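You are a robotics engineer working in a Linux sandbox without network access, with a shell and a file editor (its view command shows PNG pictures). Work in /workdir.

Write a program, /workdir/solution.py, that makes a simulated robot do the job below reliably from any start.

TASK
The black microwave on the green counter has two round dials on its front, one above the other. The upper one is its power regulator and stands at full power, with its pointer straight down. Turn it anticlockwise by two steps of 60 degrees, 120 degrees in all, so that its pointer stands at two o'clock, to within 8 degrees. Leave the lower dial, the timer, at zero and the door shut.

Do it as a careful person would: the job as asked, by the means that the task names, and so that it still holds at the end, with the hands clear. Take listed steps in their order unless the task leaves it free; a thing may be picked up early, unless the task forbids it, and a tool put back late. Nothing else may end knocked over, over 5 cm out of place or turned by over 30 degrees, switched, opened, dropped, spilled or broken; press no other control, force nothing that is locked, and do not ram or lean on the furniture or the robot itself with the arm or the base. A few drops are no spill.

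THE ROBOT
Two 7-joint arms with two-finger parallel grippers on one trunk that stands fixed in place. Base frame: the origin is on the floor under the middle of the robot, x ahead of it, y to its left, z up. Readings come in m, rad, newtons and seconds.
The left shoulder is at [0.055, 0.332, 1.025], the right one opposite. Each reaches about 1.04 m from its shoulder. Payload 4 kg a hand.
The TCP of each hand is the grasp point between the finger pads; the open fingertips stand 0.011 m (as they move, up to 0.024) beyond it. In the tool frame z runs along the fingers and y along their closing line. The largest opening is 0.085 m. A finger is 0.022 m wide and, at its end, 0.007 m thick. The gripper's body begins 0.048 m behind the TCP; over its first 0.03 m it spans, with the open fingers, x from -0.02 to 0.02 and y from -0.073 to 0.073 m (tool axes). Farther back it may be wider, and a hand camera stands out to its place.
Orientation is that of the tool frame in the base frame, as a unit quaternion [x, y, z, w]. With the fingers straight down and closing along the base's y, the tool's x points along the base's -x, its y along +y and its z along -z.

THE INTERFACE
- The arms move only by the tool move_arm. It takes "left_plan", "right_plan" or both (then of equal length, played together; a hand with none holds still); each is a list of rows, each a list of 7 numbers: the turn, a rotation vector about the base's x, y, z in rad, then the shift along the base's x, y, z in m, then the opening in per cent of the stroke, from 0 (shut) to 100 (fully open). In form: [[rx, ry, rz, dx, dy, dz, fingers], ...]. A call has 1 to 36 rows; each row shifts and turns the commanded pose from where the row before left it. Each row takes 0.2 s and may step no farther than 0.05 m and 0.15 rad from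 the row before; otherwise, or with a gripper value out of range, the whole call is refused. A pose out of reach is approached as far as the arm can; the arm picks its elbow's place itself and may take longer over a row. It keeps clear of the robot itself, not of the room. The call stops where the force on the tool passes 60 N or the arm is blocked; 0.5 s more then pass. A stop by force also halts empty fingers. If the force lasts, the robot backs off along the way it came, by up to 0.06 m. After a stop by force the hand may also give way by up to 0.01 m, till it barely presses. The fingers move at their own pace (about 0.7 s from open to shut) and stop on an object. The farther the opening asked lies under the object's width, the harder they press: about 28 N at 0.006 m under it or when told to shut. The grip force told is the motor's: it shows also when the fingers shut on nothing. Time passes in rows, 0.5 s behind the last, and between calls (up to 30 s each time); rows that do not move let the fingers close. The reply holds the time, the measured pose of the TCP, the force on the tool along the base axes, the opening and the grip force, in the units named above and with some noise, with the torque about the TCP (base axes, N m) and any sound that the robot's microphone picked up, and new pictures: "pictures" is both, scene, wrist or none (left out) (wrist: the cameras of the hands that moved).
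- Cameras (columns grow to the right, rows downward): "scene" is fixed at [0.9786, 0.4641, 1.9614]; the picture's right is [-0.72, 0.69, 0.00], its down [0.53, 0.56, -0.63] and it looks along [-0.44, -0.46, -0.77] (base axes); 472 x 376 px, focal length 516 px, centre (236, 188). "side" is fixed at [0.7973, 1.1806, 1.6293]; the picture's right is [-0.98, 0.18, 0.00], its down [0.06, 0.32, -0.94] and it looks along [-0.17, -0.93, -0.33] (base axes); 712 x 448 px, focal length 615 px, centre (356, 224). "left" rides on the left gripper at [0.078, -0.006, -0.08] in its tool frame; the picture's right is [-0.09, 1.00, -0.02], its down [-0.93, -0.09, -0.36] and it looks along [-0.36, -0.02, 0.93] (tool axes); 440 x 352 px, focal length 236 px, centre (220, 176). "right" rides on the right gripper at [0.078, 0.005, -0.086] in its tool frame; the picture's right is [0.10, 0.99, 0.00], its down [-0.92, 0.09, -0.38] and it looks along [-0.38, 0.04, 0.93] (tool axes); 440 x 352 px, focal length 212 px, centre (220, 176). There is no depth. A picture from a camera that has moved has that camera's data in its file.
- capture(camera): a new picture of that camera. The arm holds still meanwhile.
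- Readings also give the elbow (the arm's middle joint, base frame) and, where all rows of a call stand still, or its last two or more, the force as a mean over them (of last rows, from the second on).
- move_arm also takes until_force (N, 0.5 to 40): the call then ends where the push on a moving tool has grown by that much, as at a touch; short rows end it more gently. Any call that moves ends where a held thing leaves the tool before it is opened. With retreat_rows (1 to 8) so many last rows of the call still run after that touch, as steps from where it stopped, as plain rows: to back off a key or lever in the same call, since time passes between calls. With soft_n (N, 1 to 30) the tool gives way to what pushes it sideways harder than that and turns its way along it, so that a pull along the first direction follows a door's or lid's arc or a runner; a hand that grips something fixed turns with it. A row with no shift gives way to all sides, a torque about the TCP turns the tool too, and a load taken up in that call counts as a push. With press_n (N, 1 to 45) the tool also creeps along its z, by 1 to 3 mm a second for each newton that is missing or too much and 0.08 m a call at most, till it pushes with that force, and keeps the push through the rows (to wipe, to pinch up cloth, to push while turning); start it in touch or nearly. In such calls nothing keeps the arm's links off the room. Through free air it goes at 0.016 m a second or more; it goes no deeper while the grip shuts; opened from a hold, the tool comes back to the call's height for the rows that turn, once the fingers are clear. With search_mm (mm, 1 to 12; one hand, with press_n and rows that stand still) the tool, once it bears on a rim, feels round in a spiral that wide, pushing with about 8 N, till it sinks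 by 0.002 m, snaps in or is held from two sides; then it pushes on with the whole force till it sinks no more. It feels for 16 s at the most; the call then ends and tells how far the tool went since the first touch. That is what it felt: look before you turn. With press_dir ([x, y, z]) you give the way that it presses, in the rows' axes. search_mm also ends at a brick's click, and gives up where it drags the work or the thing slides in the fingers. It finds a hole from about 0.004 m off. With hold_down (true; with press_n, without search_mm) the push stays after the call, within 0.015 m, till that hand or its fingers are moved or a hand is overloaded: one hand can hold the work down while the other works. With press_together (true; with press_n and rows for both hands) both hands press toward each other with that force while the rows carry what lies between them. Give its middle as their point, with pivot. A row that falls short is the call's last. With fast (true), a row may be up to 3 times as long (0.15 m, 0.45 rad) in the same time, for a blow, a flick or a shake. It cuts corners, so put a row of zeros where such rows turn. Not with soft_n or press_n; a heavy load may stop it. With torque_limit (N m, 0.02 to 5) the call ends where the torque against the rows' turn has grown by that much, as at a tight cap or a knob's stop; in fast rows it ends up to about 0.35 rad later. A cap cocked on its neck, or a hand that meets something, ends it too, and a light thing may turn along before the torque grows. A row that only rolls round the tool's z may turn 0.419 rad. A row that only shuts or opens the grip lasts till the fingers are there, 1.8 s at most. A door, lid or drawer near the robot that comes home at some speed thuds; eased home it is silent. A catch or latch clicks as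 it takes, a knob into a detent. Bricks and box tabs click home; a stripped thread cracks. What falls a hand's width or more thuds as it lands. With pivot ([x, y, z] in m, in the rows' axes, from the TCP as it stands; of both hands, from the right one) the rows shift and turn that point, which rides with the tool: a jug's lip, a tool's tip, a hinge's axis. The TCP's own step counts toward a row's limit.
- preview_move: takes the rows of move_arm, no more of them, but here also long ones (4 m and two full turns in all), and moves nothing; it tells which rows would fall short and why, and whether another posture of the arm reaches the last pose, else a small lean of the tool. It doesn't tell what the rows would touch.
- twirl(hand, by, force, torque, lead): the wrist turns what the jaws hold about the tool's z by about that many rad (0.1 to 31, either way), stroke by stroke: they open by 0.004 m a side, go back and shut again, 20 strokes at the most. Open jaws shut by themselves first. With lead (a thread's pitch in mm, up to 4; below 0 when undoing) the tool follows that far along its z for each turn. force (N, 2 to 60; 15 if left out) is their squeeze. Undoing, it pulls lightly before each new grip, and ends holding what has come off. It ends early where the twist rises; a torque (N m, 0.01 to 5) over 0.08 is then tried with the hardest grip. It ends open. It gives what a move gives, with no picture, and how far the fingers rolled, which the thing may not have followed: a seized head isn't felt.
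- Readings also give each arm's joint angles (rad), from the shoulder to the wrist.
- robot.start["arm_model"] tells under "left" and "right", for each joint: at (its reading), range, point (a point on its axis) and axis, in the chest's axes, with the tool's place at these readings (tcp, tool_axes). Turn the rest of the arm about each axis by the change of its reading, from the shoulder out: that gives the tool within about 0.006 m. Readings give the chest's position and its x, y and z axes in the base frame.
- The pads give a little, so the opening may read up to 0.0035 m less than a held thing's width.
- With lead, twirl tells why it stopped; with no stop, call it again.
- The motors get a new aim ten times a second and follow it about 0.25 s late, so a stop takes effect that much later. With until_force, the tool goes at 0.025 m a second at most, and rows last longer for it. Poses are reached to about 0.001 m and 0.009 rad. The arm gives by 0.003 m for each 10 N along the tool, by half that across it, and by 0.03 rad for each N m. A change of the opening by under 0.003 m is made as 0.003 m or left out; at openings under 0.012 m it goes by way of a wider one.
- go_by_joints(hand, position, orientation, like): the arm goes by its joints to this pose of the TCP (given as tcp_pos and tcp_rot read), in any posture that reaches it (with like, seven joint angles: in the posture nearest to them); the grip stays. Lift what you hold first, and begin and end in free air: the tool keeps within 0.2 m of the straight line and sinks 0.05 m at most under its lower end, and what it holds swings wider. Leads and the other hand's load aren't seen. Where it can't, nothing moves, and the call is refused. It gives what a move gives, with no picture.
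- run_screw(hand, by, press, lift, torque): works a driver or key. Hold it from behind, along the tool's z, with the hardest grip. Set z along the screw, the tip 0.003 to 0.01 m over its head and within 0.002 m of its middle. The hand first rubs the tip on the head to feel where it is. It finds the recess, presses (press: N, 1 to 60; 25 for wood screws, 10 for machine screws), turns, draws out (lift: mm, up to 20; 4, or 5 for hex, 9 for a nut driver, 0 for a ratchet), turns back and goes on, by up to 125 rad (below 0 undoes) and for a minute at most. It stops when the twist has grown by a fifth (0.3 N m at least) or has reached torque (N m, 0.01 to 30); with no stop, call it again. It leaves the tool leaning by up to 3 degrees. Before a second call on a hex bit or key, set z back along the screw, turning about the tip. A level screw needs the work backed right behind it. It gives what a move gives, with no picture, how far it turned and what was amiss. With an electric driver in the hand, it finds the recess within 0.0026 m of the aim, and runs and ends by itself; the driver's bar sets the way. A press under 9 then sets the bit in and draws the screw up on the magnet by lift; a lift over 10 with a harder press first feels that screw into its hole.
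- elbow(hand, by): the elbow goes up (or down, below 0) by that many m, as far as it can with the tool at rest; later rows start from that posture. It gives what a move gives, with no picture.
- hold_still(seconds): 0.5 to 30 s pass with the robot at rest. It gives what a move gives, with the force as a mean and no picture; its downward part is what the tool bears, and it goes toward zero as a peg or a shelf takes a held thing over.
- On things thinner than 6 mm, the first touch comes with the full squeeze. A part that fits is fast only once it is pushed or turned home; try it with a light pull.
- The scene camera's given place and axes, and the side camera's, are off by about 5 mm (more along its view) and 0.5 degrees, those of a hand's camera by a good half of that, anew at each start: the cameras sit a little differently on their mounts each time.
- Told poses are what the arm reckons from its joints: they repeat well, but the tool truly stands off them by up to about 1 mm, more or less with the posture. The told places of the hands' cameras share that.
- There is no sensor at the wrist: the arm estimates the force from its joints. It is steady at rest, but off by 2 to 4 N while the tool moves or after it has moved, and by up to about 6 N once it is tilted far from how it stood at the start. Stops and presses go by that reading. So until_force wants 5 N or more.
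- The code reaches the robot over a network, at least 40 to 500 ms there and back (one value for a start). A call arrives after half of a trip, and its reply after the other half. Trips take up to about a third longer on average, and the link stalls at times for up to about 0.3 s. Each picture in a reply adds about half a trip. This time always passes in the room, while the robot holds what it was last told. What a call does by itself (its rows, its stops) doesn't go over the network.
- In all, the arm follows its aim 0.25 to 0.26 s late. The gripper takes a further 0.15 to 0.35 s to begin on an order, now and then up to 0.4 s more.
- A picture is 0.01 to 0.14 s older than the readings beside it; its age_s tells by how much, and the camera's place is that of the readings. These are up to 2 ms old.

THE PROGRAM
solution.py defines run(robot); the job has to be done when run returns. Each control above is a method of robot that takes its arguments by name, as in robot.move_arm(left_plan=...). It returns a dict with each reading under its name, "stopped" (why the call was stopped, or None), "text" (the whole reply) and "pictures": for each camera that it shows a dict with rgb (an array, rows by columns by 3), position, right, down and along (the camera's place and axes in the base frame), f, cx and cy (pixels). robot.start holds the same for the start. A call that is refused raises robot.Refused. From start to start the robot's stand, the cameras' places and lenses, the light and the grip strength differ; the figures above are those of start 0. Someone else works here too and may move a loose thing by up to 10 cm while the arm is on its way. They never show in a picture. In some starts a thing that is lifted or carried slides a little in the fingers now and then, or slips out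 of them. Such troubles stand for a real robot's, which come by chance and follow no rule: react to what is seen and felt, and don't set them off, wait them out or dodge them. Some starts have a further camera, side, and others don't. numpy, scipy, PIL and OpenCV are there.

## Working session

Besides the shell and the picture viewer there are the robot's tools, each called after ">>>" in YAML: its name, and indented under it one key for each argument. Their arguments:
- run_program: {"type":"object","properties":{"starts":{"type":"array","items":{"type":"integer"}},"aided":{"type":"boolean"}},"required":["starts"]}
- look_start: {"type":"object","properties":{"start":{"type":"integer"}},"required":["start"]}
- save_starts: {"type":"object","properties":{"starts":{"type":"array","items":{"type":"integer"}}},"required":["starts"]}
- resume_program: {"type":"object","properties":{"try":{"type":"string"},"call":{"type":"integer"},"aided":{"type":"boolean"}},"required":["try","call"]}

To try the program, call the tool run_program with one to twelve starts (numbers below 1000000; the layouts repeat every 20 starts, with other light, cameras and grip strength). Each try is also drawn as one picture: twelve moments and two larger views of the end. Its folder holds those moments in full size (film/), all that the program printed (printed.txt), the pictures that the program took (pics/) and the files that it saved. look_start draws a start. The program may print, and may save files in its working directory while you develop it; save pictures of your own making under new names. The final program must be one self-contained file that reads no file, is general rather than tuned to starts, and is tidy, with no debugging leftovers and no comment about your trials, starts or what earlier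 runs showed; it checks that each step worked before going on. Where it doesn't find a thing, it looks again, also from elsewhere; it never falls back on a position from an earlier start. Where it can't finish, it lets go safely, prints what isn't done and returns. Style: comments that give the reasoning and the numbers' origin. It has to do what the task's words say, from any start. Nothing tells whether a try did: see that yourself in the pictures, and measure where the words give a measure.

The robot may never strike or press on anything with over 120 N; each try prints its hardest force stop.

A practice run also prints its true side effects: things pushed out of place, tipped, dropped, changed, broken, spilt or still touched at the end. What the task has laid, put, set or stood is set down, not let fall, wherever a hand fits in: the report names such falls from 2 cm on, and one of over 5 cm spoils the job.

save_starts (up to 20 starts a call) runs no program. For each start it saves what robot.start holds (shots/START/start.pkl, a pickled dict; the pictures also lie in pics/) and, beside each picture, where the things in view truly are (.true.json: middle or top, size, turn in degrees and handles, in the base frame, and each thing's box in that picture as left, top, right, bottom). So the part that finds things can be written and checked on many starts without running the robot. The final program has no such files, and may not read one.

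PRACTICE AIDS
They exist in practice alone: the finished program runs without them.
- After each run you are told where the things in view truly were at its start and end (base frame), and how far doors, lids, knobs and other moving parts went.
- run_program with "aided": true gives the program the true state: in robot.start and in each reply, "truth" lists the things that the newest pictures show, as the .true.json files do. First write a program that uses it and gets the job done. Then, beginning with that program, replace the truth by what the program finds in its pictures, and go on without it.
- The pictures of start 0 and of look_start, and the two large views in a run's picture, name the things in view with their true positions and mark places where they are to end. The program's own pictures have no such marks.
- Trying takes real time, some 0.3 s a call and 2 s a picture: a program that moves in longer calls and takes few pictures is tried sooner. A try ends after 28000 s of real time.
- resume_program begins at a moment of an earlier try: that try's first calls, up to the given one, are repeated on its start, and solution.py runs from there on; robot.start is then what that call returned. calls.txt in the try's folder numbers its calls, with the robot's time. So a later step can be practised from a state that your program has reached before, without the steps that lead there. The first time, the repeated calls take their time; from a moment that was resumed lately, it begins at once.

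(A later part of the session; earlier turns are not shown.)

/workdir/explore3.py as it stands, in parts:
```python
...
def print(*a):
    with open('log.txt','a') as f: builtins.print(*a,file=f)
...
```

>>> run_program:
  starts: [2,3,4,5,7,8,9,11,13,14,19,35]
  aided: true

```text
start 2: the program ran to its end; ended at 30 s after 15 calls; force stops 0; side effects: none; picture: runs/004_start2/film.png
truly, at the start (base frame, m): microwave power dial middle [0.905, -0.085, 1.15], turned to 180.0 degrees (shut 0.0, open 180.0)
truly, at the end (base frame, m): microwave power dial middle [0.905, -0.085, 1.15], turned to 180.0 degrees (shut 0.0, open 180.0); microwave timer dial middle [0.905, -0.085, 1.049], turned to -0.0 degrees (shut 0.0, open 300.0); microwave door middle [0.952, 0.151, 1.095], turned to 0.0 degrees (shut 0.0, open 100.0); mini oven door middle [0.925, -0.45, 1.097], turned to -0.0 degrees (shut 0.0, open 88.0); microwave turntable middle [1.123, 0.129, 0.998], turned to 0.0 degrees (shut 0.0, open 90.0)
truly, parts that move: microwave power dial turns from 0 (shut) to 180 (open) degrees: 180 at the start, 180 to 180 on the way, 180 at the end; microwave timer dial turns from 0 (shut) to 300 (open) degrees: -0 at the start, -0 to -0 on the way, -0 at the end; microwave door turns from 0 (shut) to 100 (open) degrees: 0 at the start, 0 to 0 on the way, 0 at the end; microwave turntable turns from 0 (shut) to 90 (open) degrees: 0 at the start, 0 to 0 on the way, 0 at the end; mini oven door turns from 0 (shut) to 88 (open) degrees: -0 at the start, -0 to -0 on the way, -0 at the end

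start 3: the program ran to its end; ended at 27 s after 14 calls; force stops 0; side effects: none; picture: runs/004_start3/film.png
truly, at the start (base frame, m): microwave power dial middle [0.876, 0.012, 1.179], turned to 180.0 degrees (shut 0.0, open 180.0)
truly, at the end (base frame, m): microwave power dial middle [0.876, 0.012, 1.179], turned to 180.0 degrees (shut 0.0, open 180.0); microwave timer dial middle [0.876, 0.012, 1.075], turned to -0.0 degrees (shut 0.0, open 300.0); microwave door middle [0.902, 0.259, 1.122], turned to 0.0 degrees (shut 0.0, open 100.0); mini oven door middle [0.931, -0.359, 1.125], turned to -0.0 degrees (shut 0.0, open 88.0); microwave turntable middle [1.079, 0.252, 1.023], turned to 0.0 degrees (shut 0.0, open 90.0)
truly, parts that move: microwave power dial turns from 0 (shut) to 180 (open) degrees: 180 at the start, 180 to 180 on the way, 180 at the end; microwave timer dial turns from 0 (shut) to 300 (open) degrees: -0 at the start, -0 to -0 on the way, -0 at the end; microwave door turns from 0 (shut) to 100 (open) degrees: 0 at the start, 0 to 0 on the way, 0 at the end; microwave turntable turns from 0 (shut) to 90 (open) degrees: 0 at the start, 0 to 0 on the way, 0 at the end; mini oven door turns from 0 (shut) to 88 (open) degrees: -0 at the start, -0 to -0 on the way, -0 at the end

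start 4: the program crashed; ended at 0 s after 1 calls; force stops 0; side effects: none; picture: runs/004_start4/film.png
truly, at the start (base frame, m): microwave power dial middle [0.854, -0.002, 1.17], turned to 180.0 degrees (shut 0.0, open 180.0); dial middle [0.766, 0.502, 1.014], turned to 0.0 degrees (shut 0.0, open 355.0); kitchen timer middle [0.766, 0.502, 0.982], turned -99.0 degrees; microwave door middle [0.882, 0.243, 1.114], turned to 0.0 degrees (shut 0.0, open 100.0)
truly, at the end (base frame, m): microwave power dial middle [0.854, -0.002, 1.17], turned to 180.0 degrees (shut 0.0, open 180.0); dial middle [0.766, 0.502, 1.014], turned to 0.0 degrees (shut 0.0, open 355.0); kitchen timer middle [0.766, 0.502, 0.982], turned -99.0 degrees; microwave door middle [0.882, 0.243, 1.114], turned to 0.0 degrees (shut 0.0, open 100.0)
truly, parts that move: microwave power dial turns from 0 (shut) to 180 (open) degrees: 180 at the start, 180 to 180 on the way, 180 at the end; dial turns from 0 (shut) to 355 (open) degrees: 0 at the start, 0 to 0 on the way, 0 at the end; microwave door turns from 0 (shut) to 100 (open) degrees: 0 at the start, 0 to 0 on the way, 0 at the end
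Traceback (most recent call last):
  File "solution.py", line 48, in run
    A.last=robot.go_by_joints(hand='right',position=[0.54,-0.08,1.12],orientation=list(facing(0.15).as_quat()),like=[0.6,0.7,-0.3,2.2,-0.7,-1.6,0.3])
           ~~~~~~~~~~~~~~~~~~^^^^^^^^^^^^^^^^^^^^^^^^^^^^^^^^^^^^^^^^^^^^^^^^^^^^^^^^^^^^^^^^^^^^^^^^^^^^^^^^^^^^^^^^^^^^^^^^^^^^^^^^^^^^^^^^^^^^^^^^
Refused: it found no way there; nothing moved

start 5: the program ran to its end; ended at 25 s after 14 calls; force stops 0; side effects: none; picture: runs/004_start5/film.png
truly, at the start (base frame, m): microwave power dial middle [0.843, -0.106, 1.182], turned to 180.0 degrees (shut 0.0, open 180.0); dial middle [0.797, 0.412, 1.026], turned to 0.0 degrees (shut 0.0, open 355.0)
truly, at the end (base frame, m): microwave power dial middle [0.843, -0.106, 1.182], turned to 180.0 degrees (shut 0.0, open 180.0); microwave timer dial middle [0.843, -0.106, 1.079], turned to -0.0 degrees (shut 0.0, open 300.0); microwave door middle [0.891, 0.135, 1.125], turned to 0.0 degrees (shut 0.0, open 100.0); mini oven door middle [0.863, -0.478, 1.128], turned to -0.0 degrees (shut 0.0, open 88.0); microwave turntable middle [1.065, 0.112, 1.027], turned to 0.0 degrees (shut 0.0, open 90.0); dial middle [0.797, 0.412, 1.026], turned to 0.0 degrees (shut 0.0, open 355.0)
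truly, parts that move: microwave power dial turns from 0 (shut) to 180 (open) degrees: 180 at the start, 180 to 180 on the way, 180 at the end; dial turns from 0 (shut) to 355 (open) degrees: 0 at the start, 0 to 0 on the way, 0 at the end; microwave timer dial turns from 0 (shut) to 300 (open) degrees: -0 at the start, -0 to -0 on the way, -0 at the end; microwave door turns from 0 (shut) to 100 (open) degrees: 0 at the start, 0 to 0 on the way, 0 at the end; microwave turntable turns from 0 (shut) to 90 (open) degrees: 0 at the start, 0 to 0 on the way, 0 at the end; mini oven door turns from 0 (shut) to 88 (open) degrees: -0 at the start, -0 to -0 on the way, -0 at the end

start 7: the program ran to its end; ended at 32 s after 15 calls; force stops 0; side effects: none; picture: runs/004_start7/film.png
truly, at the start (base frame, m): microwave power dial middle [0.909, -0.034, 1.024], turned to 180.0 degrees (shut 0.0, open 180.0)
truly, at the end (base frame, m): microwave power dial middle [0.909, -0.034, 1.024], turned to 180.0 degrees (shut 0.0, open 180.0); microwave timer dial middle [0.909, -0.034, 0.934], turned to -0.0 degrees (shut 0.0, open 300.0); microwave door middle [0.949, 0.177, 0.974], turned to 0.0 degrees (shut 0.0, open 100.0); mini oven door middle [0.932, -0.359, 0.977], turned to -0.0 degrees (shut 0.0, open 88.0); microwave turntable middle [1.101, 0.16, 0.889], turned to 0.0 degrees (shut 0.0, open 90.0)
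truly, parts that move: microwave power dial turns from 0 (shut) to 180 (open) degrees: 180 at the start, 180 to 180 on the way, 180 at the end; microwave timer dial turns from 0 (shut) to 300 (open) degrees: -0 at the start, -0 to -0 on the way, -0 at the end; microwave door turns from 0 (shut) to 100 (open) degrees: 0 at the start, 0 to 0 on the way, 0 at the end; microwave turntable turns from 0 (shut) to 90 (open) degrees: 0 at the start, 0 to 0 on the way, 0 at the end; mini oven door turns from 0 (shut) to 88 (open) degrees: -0 at the start, -0 to -0 on the way, -0 at the end; dial turns from 0 (shut) to 355 (open) degrees: 0 at the start, 0 to 0 on the way, 0 at the end

start 8: the program ran to its end; ended at 30 s after 15 calls; force stops 0; side effects: none; picture: runs/004_start8/film.png
truly, at the start (base frame, m): microwave power dial middle [0.859, -0.125, 1.162], turned to 180.0 degrees (shut 0.0, open 180.0)
truly, at the end (base frame, m): microwave power dial middle [0.859, -0.125, 1.162], turned to 180.0 degrees (shut 0.0, open 180.0); microwave timer dial middle [0.859, -0.125, 1.059], turned to -0.0 degrees (shut 0.0, open 300.0); microwave door middle [0.912, 0.114, 1.105], turned to 0.0 degrees (shut 0.0, open 100.0); mini oven door middle [0.871, -0.497, 1.108], turned to -0.0 degrees (shut 0.0, open 88.0); microwave turntable middle [1.085, 0.087, 1.007], turned to 0.0 degrees (shut 0.0, open 90.0)
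truly, parts that move: microwave power dial turns from 0 (shut) to 180 (open) degrees: 180 at the start, 180 to 180 on the way, 180 at the end; microwave timer dial turns from 0 (shut) to 300 (open) degrees: -0 at the start, -0 to -0 on the way, -0 at the end; microwave door turns from 0 (shut) to 100 (open) degrees: 0 at the start, 0 to 0 on the way, 0 at the end; microwave turntable turns from 0 (shut) to 90 (open) degrees: 0 at the start, 0 to 0 on the way, 0 at the end; mini oven door turns from 0 (shut) to 88 (open) degrees: -0 at the start, -0 to -0 on the way, -0 at the end

start 9: the program ran to its end; ended at 29 s after 15 calls; force stops 0; side effects: none; picture: runs/004_start9/film.png
truly, at the start (base frame, m): microwave power dial middle [0.834, 0.07, 1.015], turned to 180.0 degrees (shut 0.0, open 180.0)
truly, at the end (base frame, m): microwave power dial middle [0.834, 0.07, 1.015], turned to 180.0 degrees (shut 0.0, open 180.0); microwave timer dial middle [0.834, 0.07, 0.925], turned to -0.0 degrees (shut 0.0, open 300.0); microwave door middle [0.845, 0.283, 0.966], turned to 0.0 degrees (shut 0.0, open 100.0); mini oven door middle [0.9, -0.246, 0.968], turned to -0.0 degrees (shut 0.0, open 88.0); microwave turntable middle [0.997, 0.286, 0.881], turned to 0.0 degrees (shut 0.0, open 90.0)
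truly, parts that move: microwave power dial turns from 0 (shut) to 180 (open) degrees: 180 at the start, 180 to 180 on the way, 180 at the end; microwave timer dial turns from 0 (shut) to 300 (open) degrees: -0 at the start, -0 to -0 on the way, -0 at the end; mini oven door turns from 0 (shut) to 88 (open) degrees: -0 at the start, -0 to -0 on the way, -0 at the end; microwave door turns from 0 (shut) to 100 (open) degrees: 0 at the start, 0 to 0 on the way, 0 at the end; microwave turntable turns from 0 (shut) to 90 (open) degrees: 0 at the start, 0 to 0 on the way, 0 at the end

start 11: the program ran to its end; ended at 33 s after 15 calls; force stops 0; side effects: none; picture: runs/004_start11/film.png
truly, at the start (base frame, m): microwave power dial middle [0.842, 0.1, 1.041], turned to 180.0 degrees (shut 0.0, open 180.0)
truly, at the end (base frame, m): microwave power dial middle [0.842, 0.1, 1.041], turned to 180.0 degrees (shut 0.0, open 180.0); microwave timer dial middle [0.842, 0.1, 0.949], turned to -0.0 degrees (shut 0.0, open 300.0); microwave door middle [0.849, 0.32, 0.99], turned to 0.0 degrees (shut 0.0, open 100.0); mini oven door middle [0.916, -0.225, 0.992], turned to -0.0 degrees (shut 0.0, open 88.0); microwave turntable middle [1.006, 0.326, 0.902], turned to 0.0 degrees (shut 0.0, open 90.0)
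truly, parts that move: microwave power dial turns from 0 (shut) to 180 (open) degrees: 180 at the start, 180 to 180 on the way, 180 at the end; microwave timer dial turns from 0 (shut) to 300 (open) degrees: -0 at the start, -0 to -0 on the way, -0 at the end; mini oven door turns from 0 (shut) to 88 (open) degrees: -0 at the start, -0 to -0 on the way, -0 at the end; microwave door turns from 0 (shut) to 100 (open) degrees: 0 at the start, 0 to 0 on the way, 0 at the end; microwave turntable turns from 0 (shut) to 90 (open) degrees: 0 at the start, 0 to 0 on the way, 0 at the end; dial turns from 0 (shut) to 355 (open) degrees: 0 at the start, 0 to 0 on the way, 0 at the end

start 13: the program ran to its end; ended at 31 s after 15 calls; force stops 0; side effects: none; picture: runs/004_start13/film.png
truly, at the start (base frame, m): microwave power dial middle [0.845, -0.01, 1.134], turned to 180.0 degrees (shut 0.0, open 180.0)
truly, at the end (base frame, m): microwave power dial middle [0.845, -0.01, 1.134], turned to 180.0 degrees (shut 0.0, open 180.0); microwave timer dial middle [0.845, -0.01, 1.034], turned to -0.0 degrees (shut 0.0, open 300.0); microwave door middle [0.865, 0.228, 1.079], turned to 0.0 degrees (shut 0.0, open 100.0); mini oven door middle [0.905, -0.366, 1.081], turned to -0.0 degrees (shut 0.0, open 88.0); microwave turntable middle [1.036, 0.225, 0.984], turned to 0.0 degrees (shut 0.0, open 90.0)
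truly, parts that move: microwave power dial turns from 0 (shut) to 180 (open) degrees: 180 at the start, 180 to 180 on the way, 180 at the end; microwave timer dial turns from 0 (shut) to 300 (open) degrees: -0 at the start, -0 to -0 on the way, -0 at the end; microwave door turns from 0 (shut) to 100 (open) degrees: 0 at the start, 0 to 0 on the way, 0 at the end; microwave turntable turns from 0 (shut) to 90 (open) degrees: 0 at the start, 0 to 0 on the way, 0 at the end; mini oven door turns from 0 (shut) to 88 (open) degrees: -0 at the start, -0 to -0 on the way, -0 at the end

start 14: the program ran to its end; ended at 27 s after 15 calls; force stops 0; side effects: none; picture: runs/004_start14/film.png
truly, at the start (base frame, m): microwave power dial middle [0.855, 0.103, 1.037], turned to 180.0 degrees (shut 0.0, open 180.0)
truly, at the end (base frame, m): microwave power dial middle [0.855, 0.103, 1.037], turned to 180.0 degrees (shut 0.0, open 180.0); microwave timer dial middle [0.855, 0.103, 0.947], turned to -0.0 degrees (shut 0.0, open 300.0); microwave door middle [0.858, 0.319, 0.987], turned to 0.0 degrees (shut 0.0, open 100.0); mini oven door middle [0.932, -0.215, 0.99], turned to -0.0 degrees (shut 0.0, open 88.0); microwave turntable middle [1.013, 0.327, 0.901], turned to 0.0 degrees (shut 0.0, open 90.0)
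truly, parts that move: microwave power dial turns from 0 (shut) to 180 (open) degrees: 180 at the start, 180 to 180 on the way, 180 at the end; microwave timer dial turns from 0 (shut) to 300 (open) degrees: -0 at the start, -0 to -0 on the way, -0 at the end; mini oven door turns from 0 (shut) to 88 (open) degrees: -0 at the start, -0 to -0 on the way, -0 at the end; microwave door turns from 0 (shut) to 100 (open) degrees: 0 at the start, 0 to 0 on the way, 0 at the end; microwave turntable turns from 0 (shut) to 90 (open) degrees: 0 at the start, 0 to 0 on the way, 0 at the end; dial turns from 0 (shut) to 355 (open) degrees: 0 at the start, 0 to 0 on the way, 0 at the end

start 19: the program ran to its end; ended at 26 s after 14 calls; force stops 0; side effects: none; picture: runs/004_start19/film.png
truly, at the start (base frame, m): microwave power dial middle [0.837, 0.049, 1.179], turned to 180.0 degrees (shut 0.0, open 180.0)
truly, at the end (base frame, m): microwave power dial middle [0.837, 0.049, 1.179], turned to 180.0 degrees (shut 0.0, open 180.0); microwave timer dial middle [0.837, 0.049, 1.076], turned to -0.0 degrees (shut 0.0, open 300.0); microwave door middle [0.844, 0.295, 1.122], turned to 0.0 degrees (shut 0.0, open 100.0); mini oven door middle [0.92, -0.316, 1.125], turned to -0.0 degrees (shut 0.0, open 88.0); microwave turntable middle [1.02, 0.302, 1.024], turned to 0.0 degrees (shut 0.0, open 90.0)
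truly, parts that move: microwave power dial turns from 0 (shut) to 180 (open) degrees: 180 at the start, 180 to 180 on the way, 180 at the end; microwave timer dial turns from 0 (shut) to 300 (open) degrees: -0 at the start, -0 to -0 on the way, -0 at the end; mini oven door turns from 0 (shut) to 88 (open) degrees: -0 at the start, -0 to -0 on the way, -0 at the end; microwave door turns from 0 (shut) to 100 (open) degrees: 0 at the start, 0 to 0 on the way, 0 at the end; microwave turntable turns from 0 (shut) to 90 (open) degrees: 0 at the start, 0 to 0 on the way, 0 at the end

start 35: the program ran to its end; ended at 30 s after 15 calls; force stops 0; side effects: none; picture: runs/004_start35/film.png
truly, at the start (base frame, m): microwave power dial middle [0.852, -0.028, 1.136], turned to 180.0 degrees (shut 0.0, open 180.0)
truly, at the end (base frame, m): microwave power dial middle [0.852, -0.028, 1.136], turned to 180.0 degrees (shut 0.0, open 180.0); microwave timer dial middle [0.852, -0.028, 1.037], turned to -0.0 degrees (shut 0.0, open 300.0); microwave door middle [0.886, 0.207, 1.081], turned to 0.0 degrees (shut 0.0, open 100.0); mini oven door middle [0.891, -0.385, 1.084], turned to -0.0 degrees (shut 0.0, open 88.0); microwave turntable middle [1.055, 0.194, 0.987], turned to 0.0 degrees (shut 0.0, open 90.0)
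truly, parts that move: microwave power dial turns from 0 (shut) to 180 (open) degrees: 180 at the start, 180 to 180 on the way, 180 at the end; microwave timer dial turns from 0 (shut) to 300 (open) degrees: -0 at the start, -0 to -0 on the way, -0 at the end; microwave door turns from 0 (shut) to 100 (open) degrees: 0 at the start, 0 to 0 on the way, 0 at the end; microwave turntable turns from 0 (shut) to 90 (open) degrees: 0 at the start, 0 to 0 on the way, 0 at the end; mini oven door turns from 0 (shut) to 88 (open) degrees: -0 at the start, -0 to -0 on the way, -0 at the end
```

```bash
cd /workdir; for d in runs/004*; do echo $d $(grep -h "right_joint" $d/log.txt | head -1) $(tail -3 $d/log.txt | head -1 | sed 's/.*\] [0-9.]* [0-9.]* \[/[/') ; done 2>&1 | cut -c1-220; cat > fk.py <<'E'
import pickle,numpy as np
from scipy.spatial.transform import Rotation as Rot
np.set_printoptions(precision=3,suppress=True)
def fk(m,q):
    p=np.array(m['tcp']);R=Rot.from_matrix(np.array(m['tool_axes']).T)
    for i in range(6,-1,-1):
        r=Rot.from_rotvec(np.array(m['axis'][i])*(q[i]-m['at'][i]));o=np.array(m['point'][i])
        p=o+r.apply(p-o);R=r*R
    return p+[0,0,1.0248],R
if __name__=='__main__':
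  for i in range(20):
    m=pickle.load(open(f'shots/{i}/start.pkl','rb'))['arm_model']['right']
    q1=np.array([0.58,0.5,-0.3,2.37,-0.45,-1.35,0.3]);q0=np.array(m['at'])
    P=np.array([fk(m,q0+(q1-q0)*t)[0] for t in np.linspace(0,1,30)])
    d=P[-1]-P[0];t=np.clip((P-P[0])@d/(d@d),0,1)
    print(i,P[-1],'dev',np.linalg.norm(P-P[0]-t[:,None]*d,axis=1).max().round(3),'sink',(min(P[0,2],P[-1,2])-P[:,2].min()).round(3))
E
python3 fk.py
```

```text
runs/004_start11 right_joint angles: [0.593, 0.417, -0.342, 2.391, -0.763, -1.407, 0.342] no pose ['stopped', 'text', 'taken', 'truth', 'pictures']
runs/004_start13 right_joint angles: [0.599, 0.41, -0.332, 2.391, -0.761, -1.395, 0.344] no pose ['stopped', 'text', 'taken', 'truth', 'pictures']
runs/004_start14 right_joint angles: [0.593, 0.417, -0.342, 2.389, -0.764, -1.403, 0.342] no pose ['stopped', 'text', 'taken', 'truth', 'pictures']
runs/004_start19 right_joint angles: [0.597, 0.414, -0.328, 2.395, -0.75, -1.4, 0.337] no pose ['stopped', 'text', 'taken', 'truth', 'pictures']
runs/004_start2 right_joint angles: [0.602, 0.415, -0.325, 2.393, -0.756, -1.403, 0.337] no pose ['stopped', 'text', 'taken', 'truth', 'pictures']
runs/004_start3 right_joint angles: [0.592, 0.41, -0.339, 2.389, -0.761, -1.393, 0.346] no pose ['stopped', 'text', 'taken', 'truth', 'pictures']
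runs/004_start35 right_joint angles: [0.597, 0.412, -0.332, 2.393, -0.757, -1.396, 0.339] no pose ['stopped', 'text', 'taken', 'truth', 'pictures']
grep: runs/004_start4/log.txt: No such file or directory
tail: cannot open 'runs/004_start4/log.txt' for reading: No such file or directory
runs/004_start4
runs/004_start5 right_joint angles: [0.585, 0.415, -0.354, 2.389, -0.77, -1.401, 0.347] no pose ['stopped', 'text', 'taken', 'truth', 'pictures']
runs/004_start7 right_joint angles: [0.602, 0.408, -0.326, 2.391, -0.759, -1.393, 0.342] no pose ['stopped', 'text', 'taken', 'truth', 'pictures']
runs/004_start8 right_joint angles: [0.595, 0.41, -0.332, 2.395, -0.756, -1.396, 0.344] no pose ['stopped', 'text', 'taken', 'truth', 'pictures']
runs/004_start9 right_joint angles: [0.595, 0.412, -0.337, 2.389, -0.763, -1.396, 0.34] no pose ['stopped', 'text', 'taken', 'truth', 'pictures']
0 [ 0.538 -0.003  1.092] dev 0.161 sink 0.003
1 [ 0.538 -0.003  1.092] dev 0.205 sink 0.0
2 [ 0.538 -0.003  1.092] dev 0.092 sink 0.028
3 [ 0.538 -0.003  1.092] dev 0.161 sink 0.003
4 [ 0.538 -0.003  1.092] dev 0.112 sink 0.026
5 [ 0.538 -0.003  1.092] dev 0.151 sink 0.004
6 [ 0.538 -0.003  1.092] dev 0.11 sink 0.065
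7 [ 0.538 -0.003  1.092] dev 0.086 sink 0.038
8 [ 0.538 -0.003  1.092] dev 0.096 sink 0.026
9 [ 0.538 -0.003  1.092] dev 0.121 sink 0.051
10 [ 0.538 -0.003  1.092] dev 0.098 sink 0.049
11 [ 0.538 -0.003  1.092] dev 0.129 sink 0.061
12 [ 0.538 -0.003  1.092] dev 0.101 sink 0.041
13 [ 0.538 -0.003  1.092] dev 0.133 sink 0.035
14 [ 0.538 -0.003  1.092] dev 0.142 sink 0.049
15 [ 0.538 -0.003  1.092] dev 0.12 sink 0.033
16 [ 0.538 -0.003  1.092] dev 0.111 sink 0.035
17 [ 0.538 -0.003  1.092] dev 0.122 sink 0.042
18 [ 0.538 -0.003  1.092] dev 0.132 sink 0.029
19 [ 0.538 -0.003  1.092] dev 0.168 sink 0.0
```

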